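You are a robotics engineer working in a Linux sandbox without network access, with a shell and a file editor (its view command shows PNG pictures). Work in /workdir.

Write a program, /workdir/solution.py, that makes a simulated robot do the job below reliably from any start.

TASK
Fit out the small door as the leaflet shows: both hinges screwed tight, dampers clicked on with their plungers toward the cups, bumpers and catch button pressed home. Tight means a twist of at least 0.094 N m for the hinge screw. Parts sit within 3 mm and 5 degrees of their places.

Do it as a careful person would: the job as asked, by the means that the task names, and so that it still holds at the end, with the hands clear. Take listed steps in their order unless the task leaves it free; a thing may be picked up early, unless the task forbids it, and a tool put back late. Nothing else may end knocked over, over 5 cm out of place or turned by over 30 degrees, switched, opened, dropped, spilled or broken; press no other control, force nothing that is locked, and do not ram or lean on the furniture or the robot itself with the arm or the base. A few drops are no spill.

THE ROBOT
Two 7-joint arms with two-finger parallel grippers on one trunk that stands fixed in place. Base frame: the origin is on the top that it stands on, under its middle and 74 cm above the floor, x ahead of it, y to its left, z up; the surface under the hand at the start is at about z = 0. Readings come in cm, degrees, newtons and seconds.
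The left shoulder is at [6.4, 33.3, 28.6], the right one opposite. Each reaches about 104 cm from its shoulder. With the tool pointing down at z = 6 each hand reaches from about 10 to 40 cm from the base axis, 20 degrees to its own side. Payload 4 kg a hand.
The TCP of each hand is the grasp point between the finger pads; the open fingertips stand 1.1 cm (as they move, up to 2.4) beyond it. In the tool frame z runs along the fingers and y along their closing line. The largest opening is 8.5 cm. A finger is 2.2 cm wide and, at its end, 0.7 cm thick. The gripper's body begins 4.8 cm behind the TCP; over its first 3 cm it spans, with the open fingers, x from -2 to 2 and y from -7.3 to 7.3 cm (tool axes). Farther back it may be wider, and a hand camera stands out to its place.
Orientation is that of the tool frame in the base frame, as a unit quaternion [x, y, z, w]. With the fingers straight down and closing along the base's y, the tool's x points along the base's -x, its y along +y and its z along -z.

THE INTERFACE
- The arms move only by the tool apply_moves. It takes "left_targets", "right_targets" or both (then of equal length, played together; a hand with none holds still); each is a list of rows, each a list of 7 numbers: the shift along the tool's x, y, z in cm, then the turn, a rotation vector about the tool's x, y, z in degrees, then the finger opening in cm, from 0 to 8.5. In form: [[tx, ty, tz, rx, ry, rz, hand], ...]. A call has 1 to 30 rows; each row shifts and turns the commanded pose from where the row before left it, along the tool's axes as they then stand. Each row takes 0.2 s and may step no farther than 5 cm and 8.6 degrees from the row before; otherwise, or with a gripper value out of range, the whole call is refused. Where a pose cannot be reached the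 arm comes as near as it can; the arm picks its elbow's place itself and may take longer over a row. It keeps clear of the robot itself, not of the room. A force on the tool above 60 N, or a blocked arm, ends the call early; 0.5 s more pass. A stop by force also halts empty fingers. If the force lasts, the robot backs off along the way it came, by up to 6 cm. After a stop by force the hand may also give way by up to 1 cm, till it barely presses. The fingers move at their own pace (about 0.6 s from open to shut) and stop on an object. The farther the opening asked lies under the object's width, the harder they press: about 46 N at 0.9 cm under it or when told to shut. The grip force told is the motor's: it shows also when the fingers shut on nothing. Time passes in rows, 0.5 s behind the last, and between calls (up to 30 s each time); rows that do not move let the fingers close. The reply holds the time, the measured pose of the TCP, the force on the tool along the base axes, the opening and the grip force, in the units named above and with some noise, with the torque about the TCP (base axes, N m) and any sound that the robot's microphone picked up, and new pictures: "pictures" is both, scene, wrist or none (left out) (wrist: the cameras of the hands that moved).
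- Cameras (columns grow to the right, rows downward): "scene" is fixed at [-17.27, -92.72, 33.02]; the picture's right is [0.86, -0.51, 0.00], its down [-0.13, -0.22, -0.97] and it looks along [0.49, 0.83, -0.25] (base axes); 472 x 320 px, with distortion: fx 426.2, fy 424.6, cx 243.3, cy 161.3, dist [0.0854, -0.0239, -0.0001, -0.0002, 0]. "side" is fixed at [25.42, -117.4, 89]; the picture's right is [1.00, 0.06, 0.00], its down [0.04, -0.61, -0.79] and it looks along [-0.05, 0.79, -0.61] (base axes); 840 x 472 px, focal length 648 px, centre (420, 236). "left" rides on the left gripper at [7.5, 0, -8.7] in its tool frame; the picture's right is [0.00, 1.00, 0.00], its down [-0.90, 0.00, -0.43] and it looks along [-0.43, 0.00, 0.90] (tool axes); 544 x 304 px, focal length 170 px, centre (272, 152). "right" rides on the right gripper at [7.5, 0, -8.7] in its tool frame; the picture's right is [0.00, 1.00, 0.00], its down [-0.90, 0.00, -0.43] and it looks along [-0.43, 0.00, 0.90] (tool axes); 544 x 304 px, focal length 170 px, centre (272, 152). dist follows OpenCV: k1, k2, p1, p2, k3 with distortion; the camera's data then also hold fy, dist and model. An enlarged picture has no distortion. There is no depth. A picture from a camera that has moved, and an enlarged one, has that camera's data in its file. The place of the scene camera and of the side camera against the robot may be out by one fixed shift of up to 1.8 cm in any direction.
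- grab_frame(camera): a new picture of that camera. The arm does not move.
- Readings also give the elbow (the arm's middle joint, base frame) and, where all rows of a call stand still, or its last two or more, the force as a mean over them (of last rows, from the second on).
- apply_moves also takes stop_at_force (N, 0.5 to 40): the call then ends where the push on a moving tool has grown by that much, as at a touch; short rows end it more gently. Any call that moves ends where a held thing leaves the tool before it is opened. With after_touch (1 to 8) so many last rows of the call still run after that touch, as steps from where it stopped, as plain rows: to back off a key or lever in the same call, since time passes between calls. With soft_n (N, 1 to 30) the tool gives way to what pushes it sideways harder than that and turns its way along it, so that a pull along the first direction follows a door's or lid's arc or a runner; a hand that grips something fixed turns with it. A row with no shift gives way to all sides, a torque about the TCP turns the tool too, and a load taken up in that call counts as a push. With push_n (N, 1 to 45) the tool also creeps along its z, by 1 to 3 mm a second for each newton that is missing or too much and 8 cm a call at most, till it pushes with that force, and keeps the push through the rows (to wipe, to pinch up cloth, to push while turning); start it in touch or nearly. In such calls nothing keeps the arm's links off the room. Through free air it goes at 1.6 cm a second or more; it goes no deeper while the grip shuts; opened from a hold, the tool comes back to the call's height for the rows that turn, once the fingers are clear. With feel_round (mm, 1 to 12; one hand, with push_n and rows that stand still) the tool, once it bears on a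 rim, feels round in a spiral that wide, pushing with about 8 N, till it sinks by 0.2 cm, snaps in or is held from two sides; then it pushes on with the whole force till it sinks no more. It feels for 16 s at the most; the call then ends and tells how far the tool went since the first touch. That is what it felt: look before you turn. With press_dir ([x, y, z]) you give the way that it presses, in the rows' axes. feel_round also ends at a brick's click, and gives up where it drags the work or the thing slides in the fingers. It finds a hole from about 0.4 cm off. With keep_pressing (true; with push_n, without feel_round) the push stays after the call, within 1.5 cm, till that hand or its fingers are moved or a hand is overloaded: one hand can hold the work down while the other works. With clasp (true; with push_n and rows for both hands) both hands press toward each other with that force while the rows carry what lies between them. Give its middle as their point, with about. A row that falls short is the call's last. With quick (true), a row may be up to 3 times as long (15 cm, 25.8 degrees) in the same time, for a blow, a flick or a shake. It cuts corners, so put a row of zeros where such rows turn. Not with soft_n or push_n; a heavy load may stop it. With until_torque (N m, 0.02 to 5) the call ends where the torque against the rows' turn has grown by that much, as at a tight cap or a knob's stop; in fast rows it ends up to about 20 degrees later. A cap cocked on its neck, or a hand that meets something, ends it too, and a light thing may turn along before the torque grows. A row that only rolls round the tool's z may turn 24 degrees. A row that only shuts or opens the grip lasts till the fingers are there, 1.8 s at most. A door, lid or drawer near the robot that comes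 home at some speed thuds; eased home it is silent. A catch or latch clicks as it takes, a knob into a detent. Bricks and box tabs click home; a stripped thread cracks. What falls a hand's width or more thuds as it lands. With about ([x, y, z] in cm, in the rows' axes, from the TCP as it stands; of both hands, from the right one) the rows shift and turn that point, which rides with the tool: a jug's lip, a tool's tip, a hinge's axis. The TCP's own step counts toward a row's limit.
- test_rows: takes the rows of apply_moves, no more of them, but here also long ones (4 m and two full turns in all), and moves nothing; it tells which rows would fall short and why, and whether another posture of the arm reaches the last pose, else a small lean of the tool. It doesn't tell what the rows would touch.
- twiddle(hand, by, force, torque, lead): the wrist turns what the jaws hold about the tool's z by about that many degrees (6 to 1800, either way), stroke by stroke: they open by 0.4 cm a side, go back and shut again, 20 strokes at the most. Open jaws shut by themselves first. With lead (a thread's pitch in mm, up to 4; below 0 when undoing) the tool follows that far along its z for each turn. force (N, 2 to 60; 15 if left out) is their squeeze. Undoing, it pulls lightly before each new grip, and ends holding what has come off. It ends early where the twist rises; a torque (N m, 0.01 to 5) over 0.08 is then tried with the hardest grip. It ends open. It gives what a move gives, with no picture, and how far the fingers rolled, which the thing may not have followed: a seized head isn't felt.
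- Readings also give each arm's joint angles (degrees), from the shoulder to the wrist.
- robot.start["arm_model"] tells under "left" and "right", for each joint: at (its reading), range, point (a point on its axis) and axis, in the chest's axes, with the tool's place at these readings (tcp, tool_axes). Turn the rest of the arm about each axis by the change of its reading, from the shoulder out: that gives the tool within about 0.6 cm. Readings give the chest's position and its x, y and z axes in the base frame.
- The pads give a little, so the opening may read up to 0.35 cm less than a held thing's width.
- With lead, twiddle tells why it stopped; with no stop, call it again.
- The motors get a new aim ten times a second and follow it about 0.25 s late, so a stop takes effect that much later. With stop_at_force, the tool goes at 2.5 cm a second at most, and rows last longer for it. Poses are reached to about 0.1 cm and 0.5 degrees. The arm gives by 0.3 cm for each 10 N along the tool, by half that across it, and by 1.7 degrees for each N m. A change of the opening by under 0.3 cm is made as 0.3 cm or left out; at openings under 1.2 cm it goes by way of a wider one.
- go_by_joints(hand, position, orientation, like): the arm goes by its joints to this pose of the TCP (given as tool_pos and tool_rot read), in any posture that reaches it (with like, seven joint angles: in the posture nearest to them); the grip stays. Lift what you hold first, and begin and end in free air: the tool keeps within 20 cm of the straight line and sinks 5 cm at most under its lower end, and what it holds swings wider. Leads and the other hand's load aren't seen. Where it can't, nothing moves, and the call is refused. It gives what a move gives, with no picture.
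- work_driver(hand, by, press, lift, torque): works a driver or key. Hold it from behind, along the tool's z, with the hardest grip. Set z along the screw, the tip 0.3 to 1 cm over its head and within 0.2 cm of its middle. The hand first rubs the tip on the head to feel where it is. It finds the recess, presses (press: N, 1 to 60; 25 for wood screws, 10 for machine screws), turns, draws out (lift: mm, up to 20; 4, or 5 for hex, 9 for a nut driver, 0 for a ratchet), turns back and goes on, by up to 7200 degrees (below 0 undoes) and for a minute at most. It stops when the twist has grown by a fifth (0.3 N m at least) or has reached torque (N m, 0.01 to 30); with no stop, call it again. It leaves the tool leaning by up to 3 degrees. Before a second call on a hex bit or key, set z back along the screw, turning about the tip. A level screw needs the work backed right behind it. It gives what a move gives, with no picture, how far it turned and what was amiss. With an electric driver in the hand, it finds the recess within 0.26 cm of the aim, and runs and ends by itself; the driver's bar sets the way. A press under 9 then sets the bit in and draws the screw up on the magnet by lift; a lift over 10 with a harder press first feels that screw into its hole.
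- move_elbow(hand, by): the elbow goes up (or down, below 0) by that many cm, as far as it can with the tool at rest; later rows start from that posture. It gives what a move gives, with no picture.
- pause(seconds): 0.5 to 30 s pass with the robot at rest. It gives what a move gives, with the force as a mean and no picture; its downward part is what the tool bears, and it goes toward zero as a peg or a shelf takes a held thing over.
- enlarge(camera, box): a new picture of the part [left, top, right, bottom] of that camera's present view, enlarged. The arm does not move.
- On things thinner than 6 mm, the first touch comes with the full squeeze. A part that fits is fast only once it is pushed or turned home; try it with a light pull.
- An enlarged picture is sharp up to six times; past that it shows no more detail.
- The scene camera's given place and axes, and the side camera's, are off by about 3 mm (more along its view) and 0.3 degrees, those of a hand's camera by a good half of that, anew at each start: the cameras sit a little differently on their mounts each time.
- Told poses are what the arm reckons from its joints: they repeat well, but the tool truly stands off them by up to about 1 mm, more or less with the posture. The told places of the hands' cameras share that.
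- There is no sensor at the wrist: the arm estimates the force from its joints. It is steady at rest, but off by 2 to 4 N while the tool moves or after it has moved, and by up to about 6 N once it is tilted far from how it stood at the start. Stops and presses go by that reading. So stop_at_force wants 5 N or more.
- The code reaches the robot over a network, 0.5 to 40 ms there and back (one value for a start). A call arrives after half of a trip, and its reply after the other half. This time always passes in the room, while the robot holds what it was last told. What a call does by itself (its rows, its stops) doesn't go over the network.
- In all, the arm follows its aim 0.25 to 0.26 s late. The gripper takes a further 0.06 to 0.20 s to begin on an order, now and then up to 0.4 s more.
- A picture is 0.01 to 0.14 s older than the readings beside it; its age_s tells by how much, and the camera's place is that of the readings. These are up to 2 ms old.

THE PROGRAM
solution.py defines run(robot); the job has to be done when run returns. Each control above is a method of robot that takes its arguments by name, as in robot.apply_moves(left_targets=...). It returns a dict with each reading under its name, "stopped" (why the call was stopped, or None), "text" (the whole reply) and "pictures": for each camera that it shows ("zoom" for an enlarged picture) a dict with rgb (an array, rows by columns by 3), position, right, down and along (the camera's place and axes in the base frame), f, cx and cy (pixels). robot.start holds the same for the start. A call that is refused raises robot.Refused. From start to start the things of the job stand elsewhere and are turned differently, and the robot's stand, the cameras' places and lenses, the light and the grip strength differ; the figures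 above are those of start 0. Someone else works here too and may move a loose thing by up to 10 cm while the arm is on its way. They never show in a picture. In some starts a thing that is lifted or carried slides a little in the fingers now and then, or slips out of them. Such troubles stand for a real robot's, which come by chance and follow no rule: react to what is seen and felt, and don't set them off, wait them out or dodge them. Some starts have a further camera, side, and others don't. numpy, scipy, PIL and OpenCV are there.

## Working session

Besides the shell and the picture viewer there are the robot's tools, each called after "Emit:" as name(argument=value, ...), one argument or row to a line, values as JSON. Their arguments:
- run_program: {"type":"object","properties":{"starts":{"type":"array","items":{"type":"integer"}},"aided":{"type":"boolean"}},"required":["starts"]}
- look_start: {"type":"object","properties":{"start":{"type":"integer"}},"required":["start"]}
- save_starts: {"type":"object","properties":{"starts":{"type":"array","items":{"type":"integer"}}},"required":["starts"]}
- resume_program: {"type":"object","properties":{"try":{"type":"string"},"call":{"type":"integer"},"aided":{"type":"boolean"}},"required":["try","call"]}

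Start 0 reads:
t: 0.0
left_tool_pos: [45.27, -8.16, 27.28]
left_tool_rot: [0.0, 1.0, 0.0, 0.0]
left_ft_force: [0.0, 0.0, 0.0]
left_wrist_torque: [0.0, 0.0, 0.0]
left_finger_gap: 8.52
left_grasp_force: 0.1
left_joint angles: [50.6, 37.5, 9.2, 59.5, -5.6, 83.4, 137.4]
left_elbow: [22.71, 13.49, 61.9]
right_tool_pos: [43.32, -45.3, 25.64]
right_tool_rot: [0.0, 1.0, 0.001, 0.0]
right_ft_force: [0.0, 0.0, 0.0]
right_wrist_torque: [0.0, 0.0, 0.0]
right_finger_gap: 8.52
right_grasp_force: 0.1
right_joint angles: [24.0, 19.9, 57.3, 100.7, -18.0, 69.2, -141.7]
right_elbow: [19.89, -27.7, 68.0]
chest position: [-0.02, -0.0, 28.59]
chest axes: [[1.0, 0.0, 0.0], [0.0, 1.0, 0.0], [0.0, 0.0, 1.0]]
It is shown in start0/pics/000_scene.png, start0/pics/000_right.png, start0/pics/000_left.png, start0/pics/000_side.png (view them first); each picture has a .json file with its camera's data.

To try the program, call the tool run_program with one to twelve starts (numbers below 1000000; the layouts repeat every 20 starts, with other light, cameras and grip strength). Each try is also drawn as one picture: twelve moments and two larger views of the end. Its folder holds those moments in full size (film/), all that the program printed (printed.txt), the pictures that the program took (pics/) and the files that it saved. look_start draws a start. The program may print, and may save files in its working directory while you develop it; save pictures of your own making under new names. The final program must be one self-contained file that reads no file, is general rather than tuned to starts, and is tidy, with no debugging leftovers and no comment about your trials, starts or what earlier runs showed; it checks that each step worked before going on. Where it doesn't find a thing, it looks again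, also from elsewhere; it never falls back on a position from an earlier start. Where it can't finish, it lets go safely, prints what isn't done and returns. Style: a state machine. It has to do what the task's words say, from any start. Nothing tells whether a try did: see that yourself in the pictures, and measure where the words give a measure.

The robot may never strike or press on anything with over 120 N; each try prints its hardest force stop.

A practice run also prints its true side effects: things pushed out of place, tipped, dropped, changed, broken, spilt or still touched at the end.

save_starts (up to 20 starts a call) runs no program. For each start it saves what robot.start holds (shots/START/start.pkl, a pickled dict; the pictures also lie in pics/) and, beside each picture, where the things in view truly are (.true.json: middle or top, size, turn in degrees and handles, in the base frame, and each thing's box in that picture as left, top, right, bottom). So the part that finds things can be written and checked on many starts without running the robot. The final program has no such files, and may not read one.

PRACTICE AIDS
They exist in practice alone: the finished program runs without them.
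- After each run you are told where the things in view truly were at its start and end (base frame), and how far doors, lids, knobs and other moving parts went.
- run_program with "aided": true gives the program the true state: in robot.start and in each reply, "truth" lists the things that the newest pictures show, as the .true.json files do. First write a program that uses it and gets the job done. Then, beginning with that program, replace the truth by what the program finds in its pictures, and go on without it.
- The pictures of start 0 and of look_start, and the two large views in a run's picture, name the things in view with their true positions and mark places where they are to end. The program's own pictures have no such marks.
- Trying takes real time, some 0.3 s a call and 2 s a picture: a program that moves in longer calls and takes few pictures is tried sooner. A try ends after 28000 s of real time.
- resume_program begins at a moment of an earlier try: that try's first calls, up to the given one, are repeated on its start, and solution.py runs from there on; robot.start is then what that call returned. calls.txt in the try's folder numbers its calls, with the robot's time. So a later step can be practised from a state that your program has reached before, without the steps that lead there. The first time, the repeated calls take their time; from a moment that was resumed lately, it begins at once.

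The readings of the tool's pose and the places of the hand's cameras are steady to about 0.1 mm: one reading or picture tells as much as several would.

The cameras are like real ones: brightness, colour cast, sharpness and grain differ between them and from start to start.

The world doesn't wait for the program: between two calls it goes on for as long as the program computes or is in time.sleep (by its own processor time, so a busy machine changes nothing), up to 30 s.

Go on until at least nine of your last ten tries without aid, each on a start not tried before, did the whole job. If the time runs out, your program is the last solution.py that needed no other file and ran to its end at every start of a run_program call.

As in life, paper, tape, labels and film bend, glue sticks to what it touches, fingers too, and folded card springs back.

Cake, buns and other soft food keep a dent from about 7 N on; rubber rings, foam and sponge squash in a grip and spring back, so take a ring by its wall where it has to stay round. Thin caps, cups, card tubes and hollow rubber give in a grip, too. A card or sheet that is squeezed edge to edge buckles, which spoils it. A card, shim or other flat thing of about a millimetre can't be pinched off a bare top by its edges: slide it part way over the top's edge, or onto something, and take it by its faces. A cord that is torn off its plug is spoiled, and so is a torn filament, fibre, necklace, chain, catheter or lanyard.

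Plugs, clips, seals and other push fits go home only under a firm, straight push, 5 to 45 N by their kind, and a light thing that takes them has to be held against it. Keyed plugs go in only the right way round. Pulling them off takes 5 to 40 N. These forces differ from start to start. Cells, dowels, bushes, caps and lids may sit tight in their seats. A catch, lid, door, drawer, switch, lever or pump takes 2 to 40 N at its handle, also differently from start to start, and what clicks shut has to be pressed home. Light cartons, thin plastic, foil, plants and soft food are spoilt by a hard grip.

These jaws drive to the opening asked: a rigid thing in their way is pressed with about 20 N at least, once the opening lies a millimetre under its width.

```bash
cd /workdir; ls -laR . | head -50; cat start0/pics/*.json; nproc; free -g; python3 -c "import cv2, scipy, numpy; print(cv2.__version__, scipy.__version__, numpy.__version__)"
```

```text
.:
total 16
drwxr-xr-x  4 agent agent 4096 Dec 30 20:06 .
drwxr-xr-x 22 root  root  4096 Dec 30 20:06 ..
drwxr-xr-x  2 agent agent 4096 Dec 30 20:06 pics
drwxr-xr-x  3 agent agent 4096 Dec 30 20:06 start0

./pics:
total 8
drwxr-xr-x 2 agent agent 4096 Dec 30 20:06 .
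drwxr-xr-x 4 agent agent 4096 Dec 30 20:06 ..

./start0:
total 12
drwxr-xr-x 3 agent agent 4096 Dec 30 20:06 .
drwxr-xr-x 4 agent agent 4096 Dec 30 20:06 ..
drwxr-xr-x 2 agent agent 4096 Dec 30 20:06 pics

./start0/pics:
total 1328
drwxr-xr-x 2 agent agent   4096 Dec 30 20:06 .
drwxr-xr-x 3 agent agent   4096 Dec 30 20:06 ..
-rw-r--r-- 1 agent agent    189 Jan  1  1970 000_left.json
-rw-r--r-- 1 agent agent 237322 Jan  1  1970 000_left.png
-rw-r--r-- 1 agent agent    194 Jan  1  1970 000_right.json
-rw-r--r-- 1 agent agent 229371 Jan  1  1970 000_right.png
-rw-r--r-- 1 agent agent    273 Jan  1  1970 000_scene.json
-rw-r--r-- 1 agent agent 264736 Jan  1  1970 000_scene.png
-rw-r--r-- 1 agent agent    193 Jan  1  1970 000_side.json
-rw-r--r-- 1 agent agent 601371 Jan  1  1970 000_side.png
{"position": [37.76, -8.1, 35.97], "right": [0.0014, 1.0, -0.0016], "down": [0.9024, -0.0006, 0.431], "along": [0.431, -0.002, -0.9024], "f": 170.1, "cx": 272.0, "cy": 152.0, "age_s": 0.02}{"position": [35.78, -45.37, 34.34], "right": [0.0012, 1.0, 0.0003], "down": [0.9027, -0.0011, 0.4303], "along": [0.4303, -0.0002, -0.9027], "f": 170.1, "cx": 272.0, "cy": 152.0, "age_s": 0.016}{"position": [-17.27, -92.72, 33.02], "right": [0.8596, -0.511, 0.0], "down": [-0.1283, -0.2158, -0.968], "along": [0.4947, 0.832, -0.251], "f": 426.2, "cx": 243.3, "cy": 161.3, "fy": 424.6, "dist": [0.0854, -0.0239, -0.0001, -0.0002, 0], "model": "radial", "age_s": 0.057}{"position": [25.42, -117.4, 89.0], "right": [0.9982, 0.0593, 0.0], "down": [0.0364, -0.6119, -0.7901], "along": [-0.0469, 0.7887, -0.613], "f": 648.4, "cx": 420.0, "cy": 236.0, "age_s": 0.081}2
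               total        used        free      shared  buff/cache   available
Mem:               3           0           3           0           0           3
Swap:              0           0           0
4.12.0 1.16.1 2.3.5
```

View /workdir/start0/pics/000_scene.png

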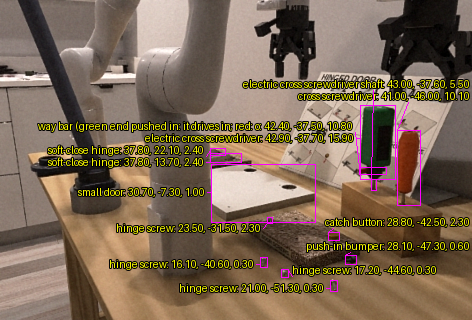

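View /workdir/start0/pics/000_right.png

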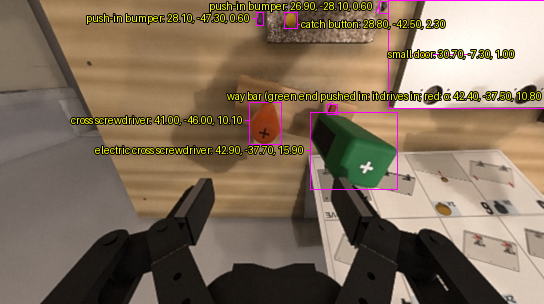

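View /workdir/start0/pics/000_left.png

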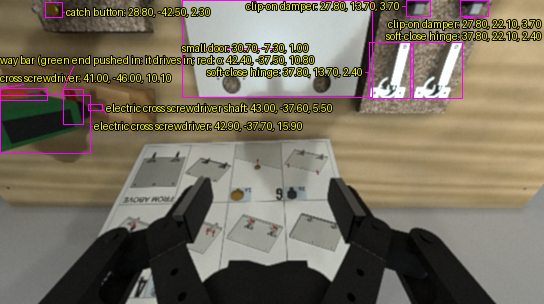

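View /workdir/start0/pics/000_side.png

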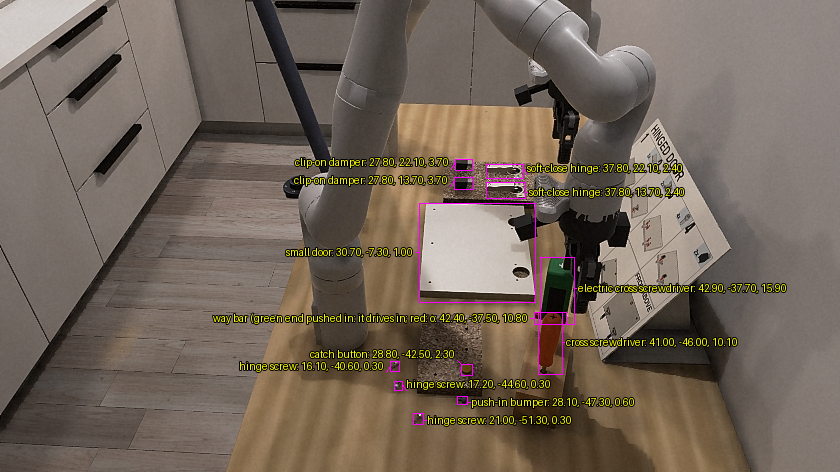

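Emit:
save_starts(
  starts=[0,1,2,3,4,5,6,7,8,9,10,11,12,13,14,15,16,17,18,19],
)

```text
shots/0: start.pkl, pics/000_scene.true.json, pics/000_right.true.json, pics/000_left.true.json, pics/000_side.true.json
shots/1: start.pkl, pics/000_scene.true.json, pics/000_right.true.json, pics/000_left.true.json, pics/000_side.true.json
shots/2: start.pkl, pics/000_scene.true.json, pics/000_right.true.json, pics/000_left.true.json, pics/000_side.true.json
shots/3: start.pkl, pics/000_scene.true.json, pics/000_right.true.json, pics/000_left.true.json, pics/000_side.true.json
shots/4: start.pkl, pics/000_scene.true.json, pics/000_right.true.json, pics/000_left.true.json, pics/000_side.true.json
shots/5: start.pkl, pics/000_scene.true.json, pics/000_right.true.json, pics/000_left.true.json, pics/000_side.true.json
shots/6: start.pkl, pics/000_scene.true.json, pics/000_right.true.json, pics/000_left.true.json, pics/000_side.true.json
shots/7: start.pkl, pics/000_scene.true.json, pics/000_right.true.json, pics/000_left.true.json, pics/000_side.true.json
shots/8: start.pkl, pics/000_scene.true.json, pics/000_right.true.json, pics/000_left.true.json, pics/000_side.true.json
shots/9: start.pkl, pics/000_scene.true.json, pics/000_right.true.json, pics/000_left.true.json, pics/000_side.true.json
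shots/10: start.pkl, pics/000_scene.true.json, pics/000_right.true.json, pics/000_left.true.json, pics/000_side.true.json
shots/11: start.pkl, pics/000_scene.true.json, pics/000_right.true.json, pics/000_left.true.json, pics/000_side.true.json
shots/12: start.pkl, pics/000_scene.true.json, pics/000_right.true.json, pics/000_left.true.json, pics/000_side.true.json
shots/13: start.pkl, pics/000_scene.true.json, pics/000_right.true.json, pics/000_left.true.json, pics/000_side.true.json
shots/14: start.pkl, pics/000_scene.true.json, pics/000_right.true.json, pics/000_left.true.json, pics/000_side.true.json
shots/15: start.pkl, pics/000_scene.true.json, pics/000_right.true.json, pics/000_left.true.json, pics/000_side.true.json
shots/16: start.pkl, pics/000_scene.true.json, pics/000_right.true.json, pics/000_left.true.json, pics/000_side.true.json
shots/17: start.pkl, pics/000_scene.true.json, pics/000_right.true.json, pics/000_left.true.json, pics/000_side.true.json
shots/18: start.pkl, pics/000_scene.true.json, pics/000_right.true.json, pics/000_left.true.json, pics/000_side.true.json
shots/19: start.pkl, pics/000_scene.true.json, pics/000_right.true.json, pics/000_left.true.json, pics/000_side.true.json
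```

```bash
cd /workdir; ls shots/0 shots/0/pics; python3 - <<'E'
import pickle, json
s=pickle.load(open('shots/0/start.pkl','rb'))
for k,v in s.items():
    if k=='pictures':
        for c,p in v.items(): print(c,{a:(b if a!='rgb' else b.shape) for a,b in p.items()})
    else: print(k,':',v)
for c in ['scene','side','left','right']:
    print(c)
    t=json.load(open(f'shots/0/pics/000_{c}.true.json'))
    for x in (t if isinstance(t,list) else [t]): print('  ',x)
E
```

```text
shots/0:
pics
start.pkl

shots/0/pics:
000_left.json
000_left.png
000_left.true.json
000_right.json
000_right.png
000_right.true.json
000_scene.json
000_scene.png
000_scene.true.json
000_side.json
000_side.png
000_side.true.json
stopped : None
text : t: 0.0
left_tool_pos: [45.27, -8.16, 27.28]
left_tool_rot: [0.0, 1.0, 0.0, 0.0]
left_ft_force: [0.0, 0.0, 0.0]
left_wrist_torque: [0.0, 0.0, 0.0]
left_finger_gap: 8.52
left_grasp_force: 0.1
left_joint angles: [50.6, 37.5, 9.2, 59.5, -5.6, 83.4, 137.4]
left_elbow: [22.71, 13.49, 61.9]
right_tool_pos: [43.32, -45.3, 25.64]
right_tool_rot: [0.0, 1.0, 0.001, 0.0]
right_ft_force: [0.0, 0.0, 0.0]
right_wrist_torque: [0.0, 0.0, 0.0]
right_finger_gap: 8.52
right_grasp_force: 0.1
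right_joint angles: [24.0, 19.9, 57.3, 100.7, -18.0, 69.2, -141.7]
right_elbow: [19.89, -27.7, 68.0]
chest position: [-0.02, -0.0, 28.59]
chest axes: [[1.0, 0.0, 0.0], [0.0, 1.0, 0.0], [0.0, 0.0, 1.0]]
t : 0.0
left_tool_pos : [45.27, -8.16, 27.28]
left_tool_rot : [0.0, 1.0, 0.0, 0.0]
left_ft_force : [0.0, 0.0, 0.0]
left_wrist_torque : [0.0, 0.0, 0.0]
left_finger_gap : 8.52
left_grasp_force : 0.1
left_joint angles : [50.6, 37.5, 9.2, 59.5, -5.6, 83.4, 137.4]
left_elbow : [22.71, 13.49, 61.9]
right_tool_pos : [43.32, -45.3, 25.64]
right_tool_rot : [0.0, 1.0, 0.001, 0.0]
right_ft_force : [0.0, 0.0, 0.0]
right_wrist_torque : [0.0, 0.0, 0.0]
right_finger_gap : 8.52
right_grasp_force : 0.1
right_joint angles : [24.0, 19.9, 57.3, 100.7, -18.0, 69.2, -141.7]
right_elbow : [19.89, -27.7, 68.0]
chest position : [-0.02, -0.0, 28.59]
chest axes : [[1.0, 0.0, 0.0], [0.0, 1.0, 0.0], [0.0, 0.0, 1.0]]
scene {'position': array([-17.27, -92.72,  33.02]), 'right': array([ 0.8596, -0.511 ,  0.    ]), 'down': array([-0.1283, -0.2158, -0.968 ]), 'along': array([ 0.4947,  0.832 , -0.251 ]), 'f': 426.2, 'cx': 243.3, 'cy': 161.3, 'fy': 424.6, 'dist': array([ 0.0854, -0.0239, -0.0001, -0.0002,  0.    ]), 'model': 'radial', 'age_s': 0.057, 'rgb': (320, 472, 3)}
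right {'position': array([ 35.78, -45.37,  34.34]), 'right': array([1.2e-03, 1.0e+00, 3.0e-04]), 'down': array([ 0.9027, -0.0011,  0.4303]), 'along': array([ 4.303e-01, -2.000e-04, -9.027e-01]), 'f': 170.1, 'cx': 272.0, 'cy': 152.0, 'age_s': 0.016, 'rgb': (304, 544, 3)}
left {'position': array([37.76, -8.1 , 35.97]), 'right': array([ 0.0014,  1.    , -0.0016]), 'down': array([ 9.024e-01, -6.000e-04,  4.310e-01]), 'along': array([ 0.431 , -0.002 , -0.9024]), 'f': 170.1, 'cx': 272.0, 'cy': 152.0, 'age_s': 0.02, 'rgb': (304, 544, 3)}
side {'position': array([  25.42, -117.4 ,   89.  ]), 'right': array([0.9982, 0.0593, 0.    ]), 'down': array([ 0.0364, -0.6119, -0.7901]), 'along': array([-0.0469,  0.7887, -0.613 ]), 'f': 648.4, 'cx': 420.0, 'cy': 236.0, 'age_s': 0.081, 'rgb': (472, 840, 3)}
arm_model : {'left': {'at': [50.62, 37.5, 9.23, 59.49, -5.64, 83.36, 137.38], 'range': [[-175.0, 175.0], [-126.0, 126.0], [-175.0, 175.0], [2.0, 145.0], [-175.0, 175.0], [-117.0, 117.0], [-175.0, 175.0]], 'point': [[6.0, 33.0, -12.83], [6.42, 33.34, 0.0], [15.03, 23.85, 16.69], [22.73, 13.48, 33.32], [37.53, -1.0, 30.86], [45.26, -8.14, 29.64], [45.26, -8.15, 12.9]], 'axis': [[0.0, 0.0, -1.0], [0.7729, 0.6345, 0.0], [0.3863, -0.4706, 0.7933], [0.6822, 0.7247, 0.0977], [0.731, -0.6726, -0.115], [0.6771, 0.7359, 0.0001], [0.0005, -0.0004, -1.0]], 'slides': [False, False, False, False, False, False, False], 'tcp': [45.26, -8.16, -1.31], 'tool_axes': [[-1.0, 0.0, -0.0005], [0.0, 1.0, -0.0004], [0.0005, -0.0004, -1.0]]}, 'right': {'at': [24.03, 19.92, 57.34, 100.72, -17.96, 69.24, -141.75], 'range': [[-175.0, 175.0], [-126.0, 126.0], [-175.0, 175.0], [2.0, 145.0], [-175.0, 175.0], [-117.0, 117.0], [-175.0, 175.0]], 'point': [[6.0, -33.0, -12.83], [6.22, -33.49, 0.0], [13.03, -31.15, 19.78], [19.89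, -27.72, 39.38], [35.52, -39.25, 31.79], [43.31, -45.36, 28.02], [43.32, -45.32, 11.28]], 'axis': [[0.0, 0.0, 1.0], [-0.4072, 0.9134, 0.0], [-0.3112, -0.1387, -0.9402], [0.5032, 0.8152, -0.2869], [-0.7342, 0.5784, 0.3555], [0.6192, 0.7852, 0.0014], [0.0, -0.0018, 1.0]], 'slides': [False, False, False, False, False, False, False], 'tcp': [43.32, -45.3, -2.93], 'tool_axes': [[-1.0, 0.0001, 0.0], [0.0001, 1.0, 0.0018], [0.0, 0.0018, -1.0]]}}
scene
   {'time_s': 0.0, 'things': [{'name': 'small door', 'centre': [30.7, -7.3, 1.0], 'size': [30.0, 22.6, 1.9], 'yaw': 90.0, 'tilt': 0, 'foot_top_z': [0.0, 1.9], 'box': [211, 164, 315, 222]}, {'name': 'soft-close hinge', 'centre': [37.8, 22.1, 2.4], 'size': [6.3, 8.9, 3.0], 'yaw': -90.0, 'tilt': 3, 'foot_top_z': [0.6, 4.1], 'box': [210, 148, 225, 155]}, {'name': 'soft-close hinge', 'centre': [37.8, 13.7, 2.4], 'size': [6.3, 8.9, 3.0], 'yaw': -90.0, 'tilt': 3, 'foot_top_z': [0.6, 4.1], 'box': [210, 153, 241, 162]}, {'name': 'clip-on damper', 'centre': [27.8, 22.1, 3.7], 'size': [2.2, 4.4, 2.0], 'yaw': -90.0, 'tilt': 0, 'foot_top_z': [2.7, 4.7]}, {'name': 'clip-on damper', 'centre': [27.8, 13.7, 3.7], 'size': [2.2, 4.4, 2.0], 'yaw': -90.0, 'tilt': 0, 'foot_top_z': [2.7, 4.7]}, {'name': 'hinge screw', 'centre': [23.5, -31.5, 2.3], 'size': [0.9, 0.9, 1.8], 'yaw': -90.0, 'tilt': 0, 'foot_top_z': [1.4, 3.2], 'box': [267, 217, 272, 223]}, {'name': 'hinge screw', 'centre': [21.0, -51.3, 0.3], 'size': [0.9, 0.9, 1.8], 'yaw': 180.0, 'tilt': 80, 'foot_top_z': [-0.4, 1.1], 'box': [330, 280, 337, 291]}, {'name': 'hinge screw', 'centre': [16.1, -40.6, 0.3], 'size': [0.9, 0.9, 1.8], 'yaw': 175.0, 'tilt': 80, 'foot_top_z': [-0.4, 1.1], 'box': [260, 257, 267, 267]}, {'name': 'hinge screw', 'centre': [17.2, -44.6, 0.3], 'size': [0.9, 0.9, 1.8], 'yaw':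 119.0, 'tilt': 80, 'foot_top_z': [-0.4, 1.1], 'box': [281, 269, 288, 277]}, {'name': 'push-in bumper', 'centre': [28.1, -47.3, 0.6], 'size': [1.2, 1.2, 1.6], 'yaw': 173.0, 'tilt': 90, 'foot_top_z': [0.0, 1.2], 'box': [345, 255, 356, 264]}, {'name': 'push-in bumper', 'centre': [26.9, -28.1, 0.6], 'size': [1.2, 1.2, 1.6], 'yaw': -40.0, 'tilt': 90, 'foot_top_z': [0.0, 1.2]}, {'name': 'catch button', 'centre': [28.8, -42.5, 2.3], 'size': [1.8, 1.8, 1.5], 'yaw': -90.0, 'tilt': 0, 'foot_top_z': [1.5, 3.0], 'box': [328, 232, 339, 240]}, {'name': 'electric cross screwdriver', 'centre': [42.9, -37.7, 15.9], 'size': [4.2, 4.2, 13.4], 'yaw': -104.0, 'tilt': 1, 'foot_top_z': [9.2, 22.6], 'box': [360, 105, 395, 179]}, {'name': 'cross screwdriver', 'centre': [41.0, -46.0, 10.1], 'size': [3.2, 2.8, 19.0], 'yaw': -104.0, 'tilt': 1, 'foot_top_z': [0.6, 19.6], 'box': [397, 130, 420, 205]}, {'name': 'way bar (green end pushed in: it drives in; red: o', 'centre': [42.4, -37.5, 10.8], 'moves': 'slides', 'axis': [-0.97, 0.24, -0.01], 'now': 0.5, 'shut_open': [-0.5, 0.5], 'box': [359, 167, 386, 174]}, {'name': 'electric cross screwdriver shaft', 'centre': [43.0, -37.6, 5.5], 'moves': 'turns', 'axis': [-0.01, 0.0, 1.0], 'pivot': [43.0, -37.6, 0.6], 'now': 0.0, 'shut_open': [0.0, 360.0], 'box': [371, 179, 376, 190]}]}
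side
   {'time_s': 0.0, 'things': [{'name': 'small door', 'centre': [30.7, -7.3, 1.0], 'size': [30.0, 22.6, 1.9], 'yaw': 90.0, 'tilt': 0, 'foot_top_z': [0.0, 1.9], 'box': [419, 203, 535, 302]}, {'name': 'soft-close hinge', 'centre': [37.8, 22.1, 2.4], 'size': [6.3, 8.9, 3.0], 'yaw': -90.0, 'tilt': 3, 'foot_top_z': [0.6, 4.1], 'box': [486, 164, 523, 178]}, {'name': 'soft-close hinge', 'centre': [37.8, 13.7, 2.4], 'size': [6.3, 8.9, 3.0], 'yaw': -90.0, 'tilt': 3, 'foot_top_z': [0.6, 4.1], 'box': [486, 182, 525, 198]}, {'name': 'clip-on damper', 'centre': [27.8, 22.1, 3.7], 'size': [2.2, 4.4, 2.0], 'yaw': -90.0, 'tilt': 0, 'foot_top_z': [2.7, 4.7], 'box': [455, 159, 472, 170]}, {'name': 'clip-on damper', 'centre': [27.8, 13.7, 3.7], 'size': [2.2, 4.4, 2.0], 'yaw': -90.0, 'tilt': 0, 'foot_top_z': [2.7, 4.7], 'box': [454, 177, 473, 189]}, {'name': 'hinge screw', 'centre': [23.5, -31.5, 2.3], 'size': [0.9, 0.9, 1.8], 'yaw': -90.0, 'tilt': 0, 'foot_top_z': [1.4, 3.2]}, {'name': 'hinge screw', 'centre': [21.0, -51.3, 0.3], 'size': [0.9, 0.9, 1.8], 'yaw': 180.0, 'tilt': 80, 'foot_top_z': [-0.4, 1.1], 'box': [413, 413, 423, 424]}, {'name': 'hinge screw', 'centre': [16.1, -40.6, 0.3], 'size': [0.9, 0.9, 1.8], 'yaw': 175.0, 'tilt': 80, 'foot_top_z': [-0.4, 1.1], 'box': [390, 361, 399, 371]}, {'name': 'hinge screw', 'centre': [17.2, -44.6, 0.3], 'size': [0.9, 0.9, 1.8], 'yaw': 119.0, 'tilt': 80, 'foot_top_z': [-0.4, 1.1], 'box': [394, 381, 402, 390]}, {'name': 'push-in bumper', 'centre': [28.1, -47.3, 0.6], 'size': [1.2, 1.2, 1.6], 'yaw': 173.0, 'tilt': 90, 'foot_top_z': [0.0, 1.2], 'box': [457, 396, 467, 404]}, {'name': 'push-in bumper', 'centre': [26.9, -28.1, 0.6], 'size': [1.2, 1.2, 1.6], 'yaw': -40.0, 'tilt': 90, 'foot_top_z': [0.0, 1.2]}, {'name': 'catch button', 'centre': [28.8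, -42.5, 2.3], 'size': [1.8, 1.8, 1.5], 'yaw': -90.0, 'tilt': 0, 'foot_top_z': [1.5, 3.0], 'box': [461, 364, 472, 375]}, {'name': 'electric cross screwdriver', 'centre': [42.9, -37.7, 15.9], 'size': [4.2, 4.2, 13.4], 'yaw': -104.0, 'tilt': 1, 'foot_top_z': [9.2, 22.6], 'box': [540, 257, 574, 324]}, {'name': 'cross screwdriver', 'centre': [41.0, -46.0, 10.1], 'size': [3.2, 2.8, 19.0], 'yaw': -104.0, 'tilt': 1, 'foot_top_z': [0.6, 19.6], 'box': [538, 312, 562, 374]}, {'name': 'way bar (green end pushed in: it drives in; red: o', 'centre': [42.4, -37.5, 10.8], 'moves': 'slides', 'axis': [-0.97, 0.24, -0.01], 'now': 0.5, 'shut_open': [-0.5, 0.5], 'box': [534, 312, 566, 324]}, {'name': 'electric cross screwdriver shaft', 'centre': [43.0, -37.6, 5.5], 'moves': 'turns', 'axis': [-0.01, 0.0, 1.0], 'pivot': [43.0, -37.6, 0.6], 'now': 0.0, 'shut_open': [0.0, 360.0]}]}
left
   {'time_s': 0.0, 'things': [{'name': 'small door', 'centre': [30.7, -7.3, 1.0], 'size': [30.0, 22.6, 1.9], 'yaw': 90.0, 'tilt': 0, 'foot_top_z': [0.0, 1.9], 'box': [182, 0, 372, 97]}, {'name': 'soft-close hinge', 'centre': [37.8, 22.1, 2.4], 'size': [6.3, 8.9, 3.0], 'yaw': -90.0, 'tilt': 3, 'foot_top_z': [0.6, 4.1], 'box': [413, 42, 462, 98]}, {'name': 'soft-close hinge', 'centre': [37.8, 13.7, 2.4], 'size': [6.3, 8.9, 3.0], 'yaw': -90.0, 'tilt': 3, 'foot_top_z': [0.6, 4.1], 'box': [369, 42, 410, 98]}, {'name': 'clip-on damper', 'centre': [27.8, 22.1, 3.7], 'size': [2.2, 4.4, 2.0], 'yaw': -90.0, 'tilt': 0, 'foot_top_z': [2.7, 4.7], 'box': [460, 0, 488, 16]}, {'name': 'clip-on damper', 'centre': [27.8, 13.7, 3.7], 'size': [2.2, 4.4, 2.0], 'yaw': -90.0, 'tilt': 0, 'foot_top_z': [2.7, 4.7], 'box': [406, 0, 430, 16]}, {'name': 'hinge screw', 'centre': [23.5, -31.5, 2.3], 'size': [0.9, 0.9, 1.8], 'yaw': -90.0, 'tilt':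 0, 'foot_top_z': [1.4, 3.2]}, {'name': 'hinge screw', 'centre': [21.0, -51.3, 0.3], 'size': [0.9, 0.9, 1.8], 'yaw': 180.0, 'tilt': 80, 'foot_top_z': [-0.4, 1.1]}, {'name': 'hinge screw', 'centre': [16.1, -40.6, 0.3], 'size': [0.9, 0.9, 1.8], 'yaw': 175.0, 'tilt': 80, 'foot_top_z': [-0.4, 1.1]}, {'name': 'hinge screw', 'centre': [17.2, -44.6, 0.3], 'size': [0.9, 0.9, 1.8], 'yaw': 119.0, 'tilt': 80, 'foot_top_z': [-0.4, 1.1]}, {'name': 'push-in bumper', 'centre': [28.1, -47.3, 0.6], 'size': [1.2, 1.2, 1.6], 'yaw': 173.0, 'tilt': 90, 'foot_top_z': [0.0, 1.2]}, {'name': 'push-in bumper', 'centre': [26.9, -28.1, 0.6], 'size': [1.2, 1.2, 1.6], 'yaw': -40.0, 'tilt': 90, 'foot_top_z': [0.0, 1.2]}, {'name': 'catch button', 'centre': [28.8, -42.5, 2.3], 'size': [1.8, 1.8, 1.5], 'yaw': -90.0, 'tilt': 0, 'foot_top_z': [1.5, 3.0], 'box': [45, 2, 62, 17]}, {'name': 'electric cross screwdriver', 'centre': [42.9, -37.7, 15.9], 'size': [4.2, 4.2, 13.4], 'yaw': -104.0, 'tilt': 1, 'foot_top_z': [9.2, 22.6], 'box': [0, 95, 90, 153]}, {'name': 'cross screwdriver', 'centre': [41.0, -46.0, 10.1], 'size': [3.2, 2.8, 19.0], 'yaw': -104.0, 'tilt': 1, 'foot_top_z': [0.6, 19.6], 'box': [0, 88, 47, 100]}, {'name': 'way bar (green end pushed in: it drives in; red: o', 'centre': [42.4, -37.5, 10.8], 'moves': 'slides', 'axis': [-0.97, 0.24, -0.01], 'now': 0.5, 'shut_open': [-0.5, 0.5], 'box': [63, 89, 83, 124]}, {'name': 'electric cross screwdriver shaft', 'centre': [43.0, -37.6, 5.5], 'moves': 'turns', 'axis': [-0.01, 0.0, 1.0], 'pivot': [43.0, -37.6, 0.6], 'now': 0.0, 'shut_open': [0.0, 360.0], 'box': [88, 104, 102, 110]}]}
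right
   {'time_s': 0.0, 'things': [{'name': 'small door', 'centre': [30.7, -7.3, 1.0], 'size': [30.0, 22.6, 1.9], 'yaw': 90.0, 'tilt': 0, 'foot_top_z': [0.0, 1.9], 'box': [388, 0, 544, 108]}, {'name': 'soft-close hinge', 'centre': [37.8, 22.1, 2.4], 'size': [6.3, 8.9, 3.0], 'yaw': -90.0, 'tilt': 3, 'foot_top_z': [0.6, 4.1]}, {'name': 'soft-close hinge', 'centre': [37.8, 13.7, 2.4], 'size': [6.3, 8.9, 3.0], 'yaw': -90.0, 'tilt': 3, 'foot_top_z': [0.6, 4.1]}, {'name': 'clip-on damper', 'centre': [27.8, 22.1, 3.7], 'size': [2.2, 4.4, 2.0], 'yaw': -90.0, 'tilt': 0, 'foot_top_z': [2.7, 4.7]}, {'name': 'clip-on damper', 'centre': [27.8, 13.7, 3.7], 'size': [2.2, 4.4, 2.0], 'yaw': -90.0, 'tilt': 0, 'foot_top_z': [2.7, 4.7]}, {'name': 'hinge screw', 'centre': [23.5, -31.5, 2.3], 'size': [0.9, 0.9, 1.8], 'yaw': -90.0, 'tilt': 0, 'foot_top_z': [1.4, 3.2]}, {'name': 'hinge screw', 'centre': [21.0, -51.3, 0.3], 'size': [0.9, 0.9, 1.8], 'yaw': 180.0, 'tilt': 80, 'foot_top_z': [-0.4, 1.1]}, {'name': 'hinge screw', 'centre': [16.1, -40.6, 0.3], 'size': [0.9, 0.9, 1.8], 'yaw': 175.0, 'tilt': 80, 'foot_top_z': [-0.4, 1.1]}, {'name': 'hinge screw', 'centre': [17.2, -44.6, 0.3], 'size': [0.9, 0.9, 1.8], 'yaw': 119.0, 'tilt': 80, 'foot_top_z': [-0.4, 1.1]}, {'name': 'push-in bumper', 'centre': [28.1, -47.3, 0.6], 'size': [1.2, 1.2, 1.6], 'yaw': 173.0, 'tilt': 90, 'foot_top_z': [0.0, 1.2], 'box': [256, 12, 263, 25]}, {'name': 'push-in bumper', 'centre': [26.9, -28.1, 0.6], 'size': [1.2, 1.2, 1.6], 'yaw': -40.0, 'tilt': 90, 'foot_top_z': [0.0, 1.2], 'box': [379, 1, 388, 13]}, {'name': 'catch button', 'centre': [28.8, -42.5, 2.3], 'size': [1.8, 1.8, 1.5], 'yaw': -90.0, 'tilt': 0, 'foot_top_z': [1.5, 3.0], 'box': [284, 12, 297, 28]}, {'name': 'electric cross screwdriver', 'centre': [42.9, -37.7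, 15.9], 'size': [4.2, 4.2, 13.4], 'yaw': -104.0, 'tilt': 1, 'foot_top_z': [9.2, 22.6], 'box': [310, 112, 397, 189]}, {'name': 'cross screwdriver', 'centre': [41.0, -46.0, 10.1], 'size': [3.2, 2.8, 19.0], 'yaw': -104.0, 'tilt': 1, 'foot_top_z': [0.6, 19.6], 'box': [249, 102, 281, 144]}, {'name': 'way bar (green end pushed in: it drives in; red: o', 'centre': [42.4, -37.5, 10.8], 'moves': 'slides', 'axis': [-0.97, 0.24, -0.01], 'now': 0.5, 'shut_open': [-0.5, 0.5], 'box': [327, 104, 337, 114]}, {'name': 'electric cross screwdriver shaft', 'centre': [43.0, -37.6, 5.5], 'moves': 'turns', 'axis': [-0.01, 0.0, 1.0], 'pivot': [43.0, -37.6, 0.6], 'now': 0.0, 'shut_open': [0.0, 360.0]}]}
```

```bash
cd /workdir; mkdir -p tools view; cat > tools/truth.py <<'E'
import json,glob,pickle,sys
def things(n):
    out=[]
    for c in ['scene','side','left','right']:
        try: t=json.load(open(f'shots/{n}/pics/000_{c}.true.json'))
        except Exception: continue
        for x in t['things']:
            if not any(o['name']==x['name'] and o['centre']==x['centre'] for o in out): out.append(x)
    return out
if __name__=='__main__':
  for n in range(20):
    s=pickle.load(open(f'shots/{n}/start.pkl','rb'))
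    print('---',n,list(s['pictures']),s['left_tool_pos'],s['right_tool_pos'])
    d={}
    for x in things(n):
        if 'size' in x: d.setdefault(x['name'],[]).append(f"{x['centre']} y{x['yaw']:.0f} t{x['tilt']}"+(f" {x['size']}" if 'door' in x['name'] else ''))
        elif 'way' in x['name']: d['bar']=[x['now']]
    for k,v in d.items(): print('  ',k[:14],*v,sep=' | ')
E
python3 tools/truth.py | head -120
```

```text
--- 0 ['scene', 'right', 'left', 'side'] [45.27, -8.16, 27.28] [43.32, -45.3, 25.64]
   | small door | [30.7, -7.3, 1.0] y90 t0 [30.0, 22.6, 1.9]
   | soft-close hin | [37.8, 22.1, 2.4] y-90 t3 | [37.8, 13.7, 2.4] y-90 t3
   | clip-on damper | [27.8, 22.1, 3.7] y-90 t0 | [27.8, 13.7, 3.7] y-90 t0
   | hinge screw | [23.5, -31.5, 2.3] y-90 t0 | [21.0, -51.3, 0.3] y180 t80 | [16.1, -40.6, 0.3] y175 t80 | [17.2, -44.6, 0.3] y119 t80
   | push-in bumper | [28.1, -47.3, 0.6] y173 t90 | [26.9, -28.1, 0.6] y-40 t90
   | catch button | [28.8, -42.5, 2.3] y-90 t0
   | electric cross | [42.9, -37.7, 15.9] y-104 t1
   | cross screwdri | [41.0, -46.0, 10.1] y-104 t1
   | bar | 0.5
--- 1 ['scene', 'right', 'left', 'side'] [53.83, 7.63, 28.75] [41.14, -35.5, 30.35]
   | small door | [31.0, -2.8, 1.0] y-89 t0 [30.0, 22.6, 1.9]
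   | soft-close hin | [42.4, 30.7, 2.2] y-48 t12 | [34.7, 18.8, 2.4] y-92 t3
   | clip-on damper | [25.0, 27.6, 3.7] y-92 t0 | [24.7, 19.3, 3.7] y-92 t0
   | hinge screw | [21.3, -43.7, 0.3] y118 t80 | [16.5, -33.9, 0.3] y114 t80 | [17.6, -43.7, 0.3] y29 t80 | [18.5, -29.5, 0.3] y-127 t80
   | push-in bumper | [29.1, -23.0, 0.6] y47 t90 | [32.9, -24.3, 0.6] y95 t90
   | catch button | [36.6, -31.4, 0.6] y100 t52
   | electric cross | [41.5, -32.5, 15.9] y-72 t1
   | cross screwdri | [44.3, -40.6, 10.1] y-72 t1
   | bar | 0.5
   | door leaflet | [61.3, -2.5, 13.3] y-89 t0 [42.0, 19.3, 26.5]
--- 2 ['scene', 'right', 'left', 'side'] [54.24, 3.52, 34.2] [44.29, -31.57, 27.25]
   | small door | [28.5, -0.7, 1.0] y-96 t0 [30.0, 22.6, 1.9]
   | soft-close hin | [42.2, 35.5, 2.4] y-88 t3 | [42.5, 27.1, 2.4] y-88 t3
   | clip-on damper | [32.2, 35.3, 3.7] y-88 t0 | [32.4, 26.9, 3.7] y-88 t0
   | hinge screw | [17.7, -26.7, 0.3] y71 t80 | [22.8, -42.9, 0.3] y-99 t80 | [19.2, -30.0, 0.3] y28 t80 | [24.1, -38.5, 0.3] y-159 t80
   | push-in bumper | [32.6, -29.0, 0.6] y-84 t90 | [28.8, -27.5, 2.3] y-90 t0
   | catch button | [28.8, -32.5, 2.3] y-90 t0
   | electric cross | [42.6, -26.0, 15.9] y-85 t1
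   | cross screwdri | [43.4, -34.5, 10.1] y-85 t1
   | bar | 0.5
--- 3 ['scene', 'right', 'left', 'side'] [44.49, 11.7, 27.35] [41.89, -19.08, 31.98]
   | small door | [27.3, -0.6, 1.0] y-92 t0 [30.0, 22.6, 1.9]
   | soft-close hin | [36.4, 31.8, 2.4] y-106 t3 | [34.2, 23.7, 2.4] y-106 t3
   | clip-on damper | [26.8, 34.5, 3.7] y-106 t0 | [24.5, 26.4, 3.7] y-106 t0
   | hinge screw | [15.6, -22.5, 0.3] y-125 t80 | [17.7, -26.0, 0.3] y-85 t80 | [17.3, -34.0, 0.3] y83 t80 | [20.5, -37.1, 0.3] y65 t80
   | push-in bumper | [32.9, -23.5, 0.6] y-103 t90 | [28.8, -27.5, 2.3] y-90 t0
   | catch button | [28.8, -32.5, 2.3] y-90 t0
   | electric cross | [42.9, -26.6, 15.9] y-80 t1
   | bar | 0.5
   | cross screwdri | [44.4, -35.0, 10.1] y-80 t1
--- 4 ['scene', 'right', 'left', 'side'] [44.67, 10.92, 30.8] [48.41, -24.7, 31.46]
   | small door | [25.7, 5.6, 1.0] y-174 t0 [30.0, 22.6, 1.9]
   | soft-close hin | [30.5, 36.8, 2.4] y-86 t3 | [31.1, 28.4, 2.4] y-86 t3
   | clip-on damper | [20.5, 36.1, 3.7] y-86 t0 | [21.1, 27.7, 3.7] y-86 t0
   | hinge screw | [12.3, -18.8, 0.3] y90 t80 | [20.3, -36.5, 0.3] y-55 t80 | [13.9, -34.0, 0.3] y52 t80 | [18.6, -33.4, 0.3] y-67 t80
   | push-in bumper | [27.8, -21.0, 0.6] y10 t90 | [14.0, -15.1, 0.6] y2 t90
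   | catch button | [29.6, -29.8, 0.8] y11 t180
   | electric cross | [34.8, -19.8, 15.9] y-93 t1
   | cross screwdri | [34.5, -28.3, 10.1] y-93 t1
   | bar | 0.5
   | door leaflet | [56.0, 5.6, 13.3] y-86 t0 [42.0, 19.3, 26.5]
--- 5 ['scene', 'right', 'left', 'side'] [44.91, 9.64, 28.05] [45.99, -28.99, 34.61]
   | small door | [36.2, -1.8, 1.0] y-90 t0 [30.0, 22.6, 1.9]
   | soft-close hin | [42.9, 33.4, 2.2] y-115 t3 | [33.7, 25.9, 2.4] y-107 t3
   | clip-on damper | [26.6, 36.9, 3.7] y-107 t0 | [24.1, 28.9, 3.7] y-107 t0
   | hinge screw | [17.4, -33.5, 0.3] y75 t80 | [21.1, -37.8, 0.3] y-71 t80 | [22.5, -41.8, 0.3] y-24 t80 | [18.7, -25.0, 0.3] y69 t80
   | push-in bumper | [32.4, -26.3, 0.6] y171 t90 | [20.0, -18.7, 0.6] y-127 t90
   | catch button | [27.7, -39.2, 0.8] y-148 t180
   | electric cross | [44.6, -24.4, 15.9] y-104 t1
   | cross screwdri | [42.6, -32.7, 10.1] y-104 t1
   | bar | 0.5
   | door leaflet | [62.6, -0.8, 13.3] y-90 t0 [42.0, 19.3, 26.5]
--- 6 ['scene', 'right', 'left', 'side'] [45.67, 5.33, 25.99] [45.68, -29.51, 25.09]
   | small door | [25.7, -1.2, 1.0] y-12 t0 [30.0, 22.6, 1.9]
   | soft-close hin | [34.8, 33.2, 2.4] y-79 t3 | [36.4, 24.9, 2.4] y-79 t3
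   | clip-on damper | [25.0, 31.2, 3.7] y-79 t0 | [26.6, 23.0, 3.7] y-79 t0
   | hinge screw | [18.3, -22.5, 0.3] y-96 t80 | [25.5, -39.0, 0.3] y-95 t80 | [18.1, -23.9, 0.3] y82 t80 | [18.0, -41.5, 0.3] y-92 t80
   | push-in bumper | [28.8, -22.5, 2.3] y-90 t0 | [32.1, -31.7, 0.6] y101 t90
   | catch button | [28.8, -15.7, 0.8] y-167 t180
   | electric cross | [43.0, -27.4, 15.9] y-104 t1
   | bar | 0.5
   | cross screwdri | [41.1, -35.7, 10.1] y-104 t1
--- 7 ['scene', 'right', 'left', 'side'] [53.79, 7.79, 30.02] [37.6, -26.52, 32.63]
   | small door | [37.6, 1.4, 1.0] y-93 t0 [30.0, 22.6, 1.9]
   | soft-close hin | [37.8, 34.3, 2.4] y-89 t3 | [37.9, 25.9, 2.4] y-89 t3
   | clip-on damper | [27.8, 34.1, 3.7] y-89 t0 | [27.9, 25.7, 3.7] y-89 t0
   | hinge screw | [21.6, -38.7, 0.3] y109 t80 | [16.8, -30.2, 0.3] y-29 t80 | [25.7, -38.2, 0.3] y-84 t80 | [16.3, -23.7, 0.3] y-154 t80
   | push-in bumper | [28.0, -37.1, 0.6] y-15 t90 | [24.4, -17.6, 0.6] y-136 t90
   | catch button | [28.8, -32.5, 2.3] y-90 t0
   | electric cross | [42.1, -22.8, 15.9] y-101 t1
   | cross screwdri | [40.6, -31.2, 10.1] y-101 t1
   | bar | 0.5
   | door leaflet | [62.2, -1.1, 13.3] y-91 t0 [42.0, 19.3, 26.5]
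--- 8 ['scene', 'right', 'left', 'side'] [42.84, 16.84, 29.63] [45.85, -29.24, 27.51]
   | small door | [29.0, 1.4, 1.0] y12 t0 [30.0, 22.6, 1.9]
   | soft-close hin | [38.0, 32.3, 2.4] y-82 t3 | [39.2, 24.0, 2.4] y-82 t3
   | clip-on damper | [28.1, 30.9, 3.7] y-82 t0 | [29.3, 22.6, 3.7] y-82 t0
   | hinge screw | [20.1, -39.4, 0.3] y-153 t80 | [19.5, -26.3, 0.3] y86 t80 | [17.2, -26.2, 0.3] y-58 t80 | [17.4, -40.3, 0.3] y-172 t80
   | push-in bumper | [27.7, -18.0, 0.6] y167 t90 | [28.5, -37.0, 0.6] y-28 t90
   | catch button | [28.8, -32.5, 2.3] y-90 t0
   | electric cross | [42.5, -20.1, 15.9] y-90 t1
   | cross screwdri | [42.6, -28.7, 10.1] y-90 t1
   | bar | 0.5
--- 9 ['scene', 'right', 'left', 'side'] [45.19, 8.31, 28.58] [46.47, -28.24, 24.66]
   | small door | [36.2, 1.0, 1.0] y-82 t0 [30.0, 22.6, 1.9]
   | soft-close hin | [40.2, 35.3, 2.4] y-77 t3 | [42.0, 27.1, 2.4] y-77 t3
   | clip-on damper | [30.4, 33.1, 3.7] y-77 t0 | [32.2, 24.9, 3.7] y-77 t0
   | hinge screw | [17.8, -29.7, 0.3] y83 t80 | [24.5, -40.6, 0.3] y-130 t80 | [17.6, -33.6, 0.3] y-86 t80 | [19.4, -42.2, 0.3] y-19 t80
   | push-in bumper | [19.8, -20.7, 0.6] y-88 t90 | [28.8, -27.5, 2.3] y-90 t0
   | catch button | [32.2, -24.1, 0.6] y167 t52
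   | electric cross | [40.7, -23.7, 15.9] y-77 t1
   | cross screwdri | [42.7, -32.0, 10.1] y-77 t1
   | bar | 0.5
--- 10 ['scene', 'right', 'left', 'side'] [43.1, 15.96, 32.69] [47.19, -27.04, 33.47]
   | small door | [29.2, 1.4, 1.0] y178 t0 [30.0, 22.6, 1.9]
   | soft-close hin | [31.0, 39.1, 2.4] y-105 t3 | [34.7, 27.1, 2.2] y-114 t3
   | clip-on damper | [21.3, 41.7, 3.7] y-105 t0 | [19.1, 33.6, 3.7] y-105 t0
   | hinge screw | [11.8, -23.4, 0.3] y-123 t80 | [17.0, -34.6, 0.3] y-73 t80 | [14.9, -37.2, 0.4] y14 t79
   | push-in bumper | [27.4, -25.2, 0.6] y26 t90 | [23.8, -22.5, 2.3] y-90 t0
   | catch button | [21.9, -34.9, 0.8] y82 t180
   | electric cross | [38.0, -21.6, 15.9] y-105 t1
   | cross screwdri | [35.8, -29.8, 10.1] y-105 t1
   | bar | 0.5
   | door leaflet | [57.4, 5.0, 13.3] y-90 t0 [42.0, 19.3, 26.5]
--- 11 ['scene', 'right', 'left', 'side'] [44.04, 13.2, 34.54] [42.73, -33.55, 24.62]
   | small door | [29.8, 0.5, 1.0] y-83 t0 [30.0, 22.6, 1.9]
   | soft-close hin | [31.7, 33.7, 2.4] y-85 t3 | [32.4, 25.3, 2.4] y-85 t3
   | clip-on damper | [21.7, 32.8, 3.7] y-85 t0 | [22.5, 24.4, 3.7] y-85 t0
   | hinge screw | [17.8, -40.7, 0.3] y-153 t80 | [11.4, -40.7, 0.3] y-147 t80
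```

```bash
cd /workdir; python3 - <<'E'
import pickle, numpy as np, cv2
ims=[]
for n in range(20):
    s=pickle.load(open(f'shots/{n}/start.pkl','rb'))
    im=s['pictures']['side']['rgb'][100:472,270:770].copy()
    cv2.putText(im,str(n),(5,25),0,0.9,(255,255,0),2)
    ims.append(im)
for k in range(2):
    g=np.vstack([np.hstack(ims[k*9+i*3:k*9+i*3+3]) for i in range(3)])
    cv2.imwrite(f'view/side{k}.png',g[...,::-1])
E
```

```text
(no output)
```

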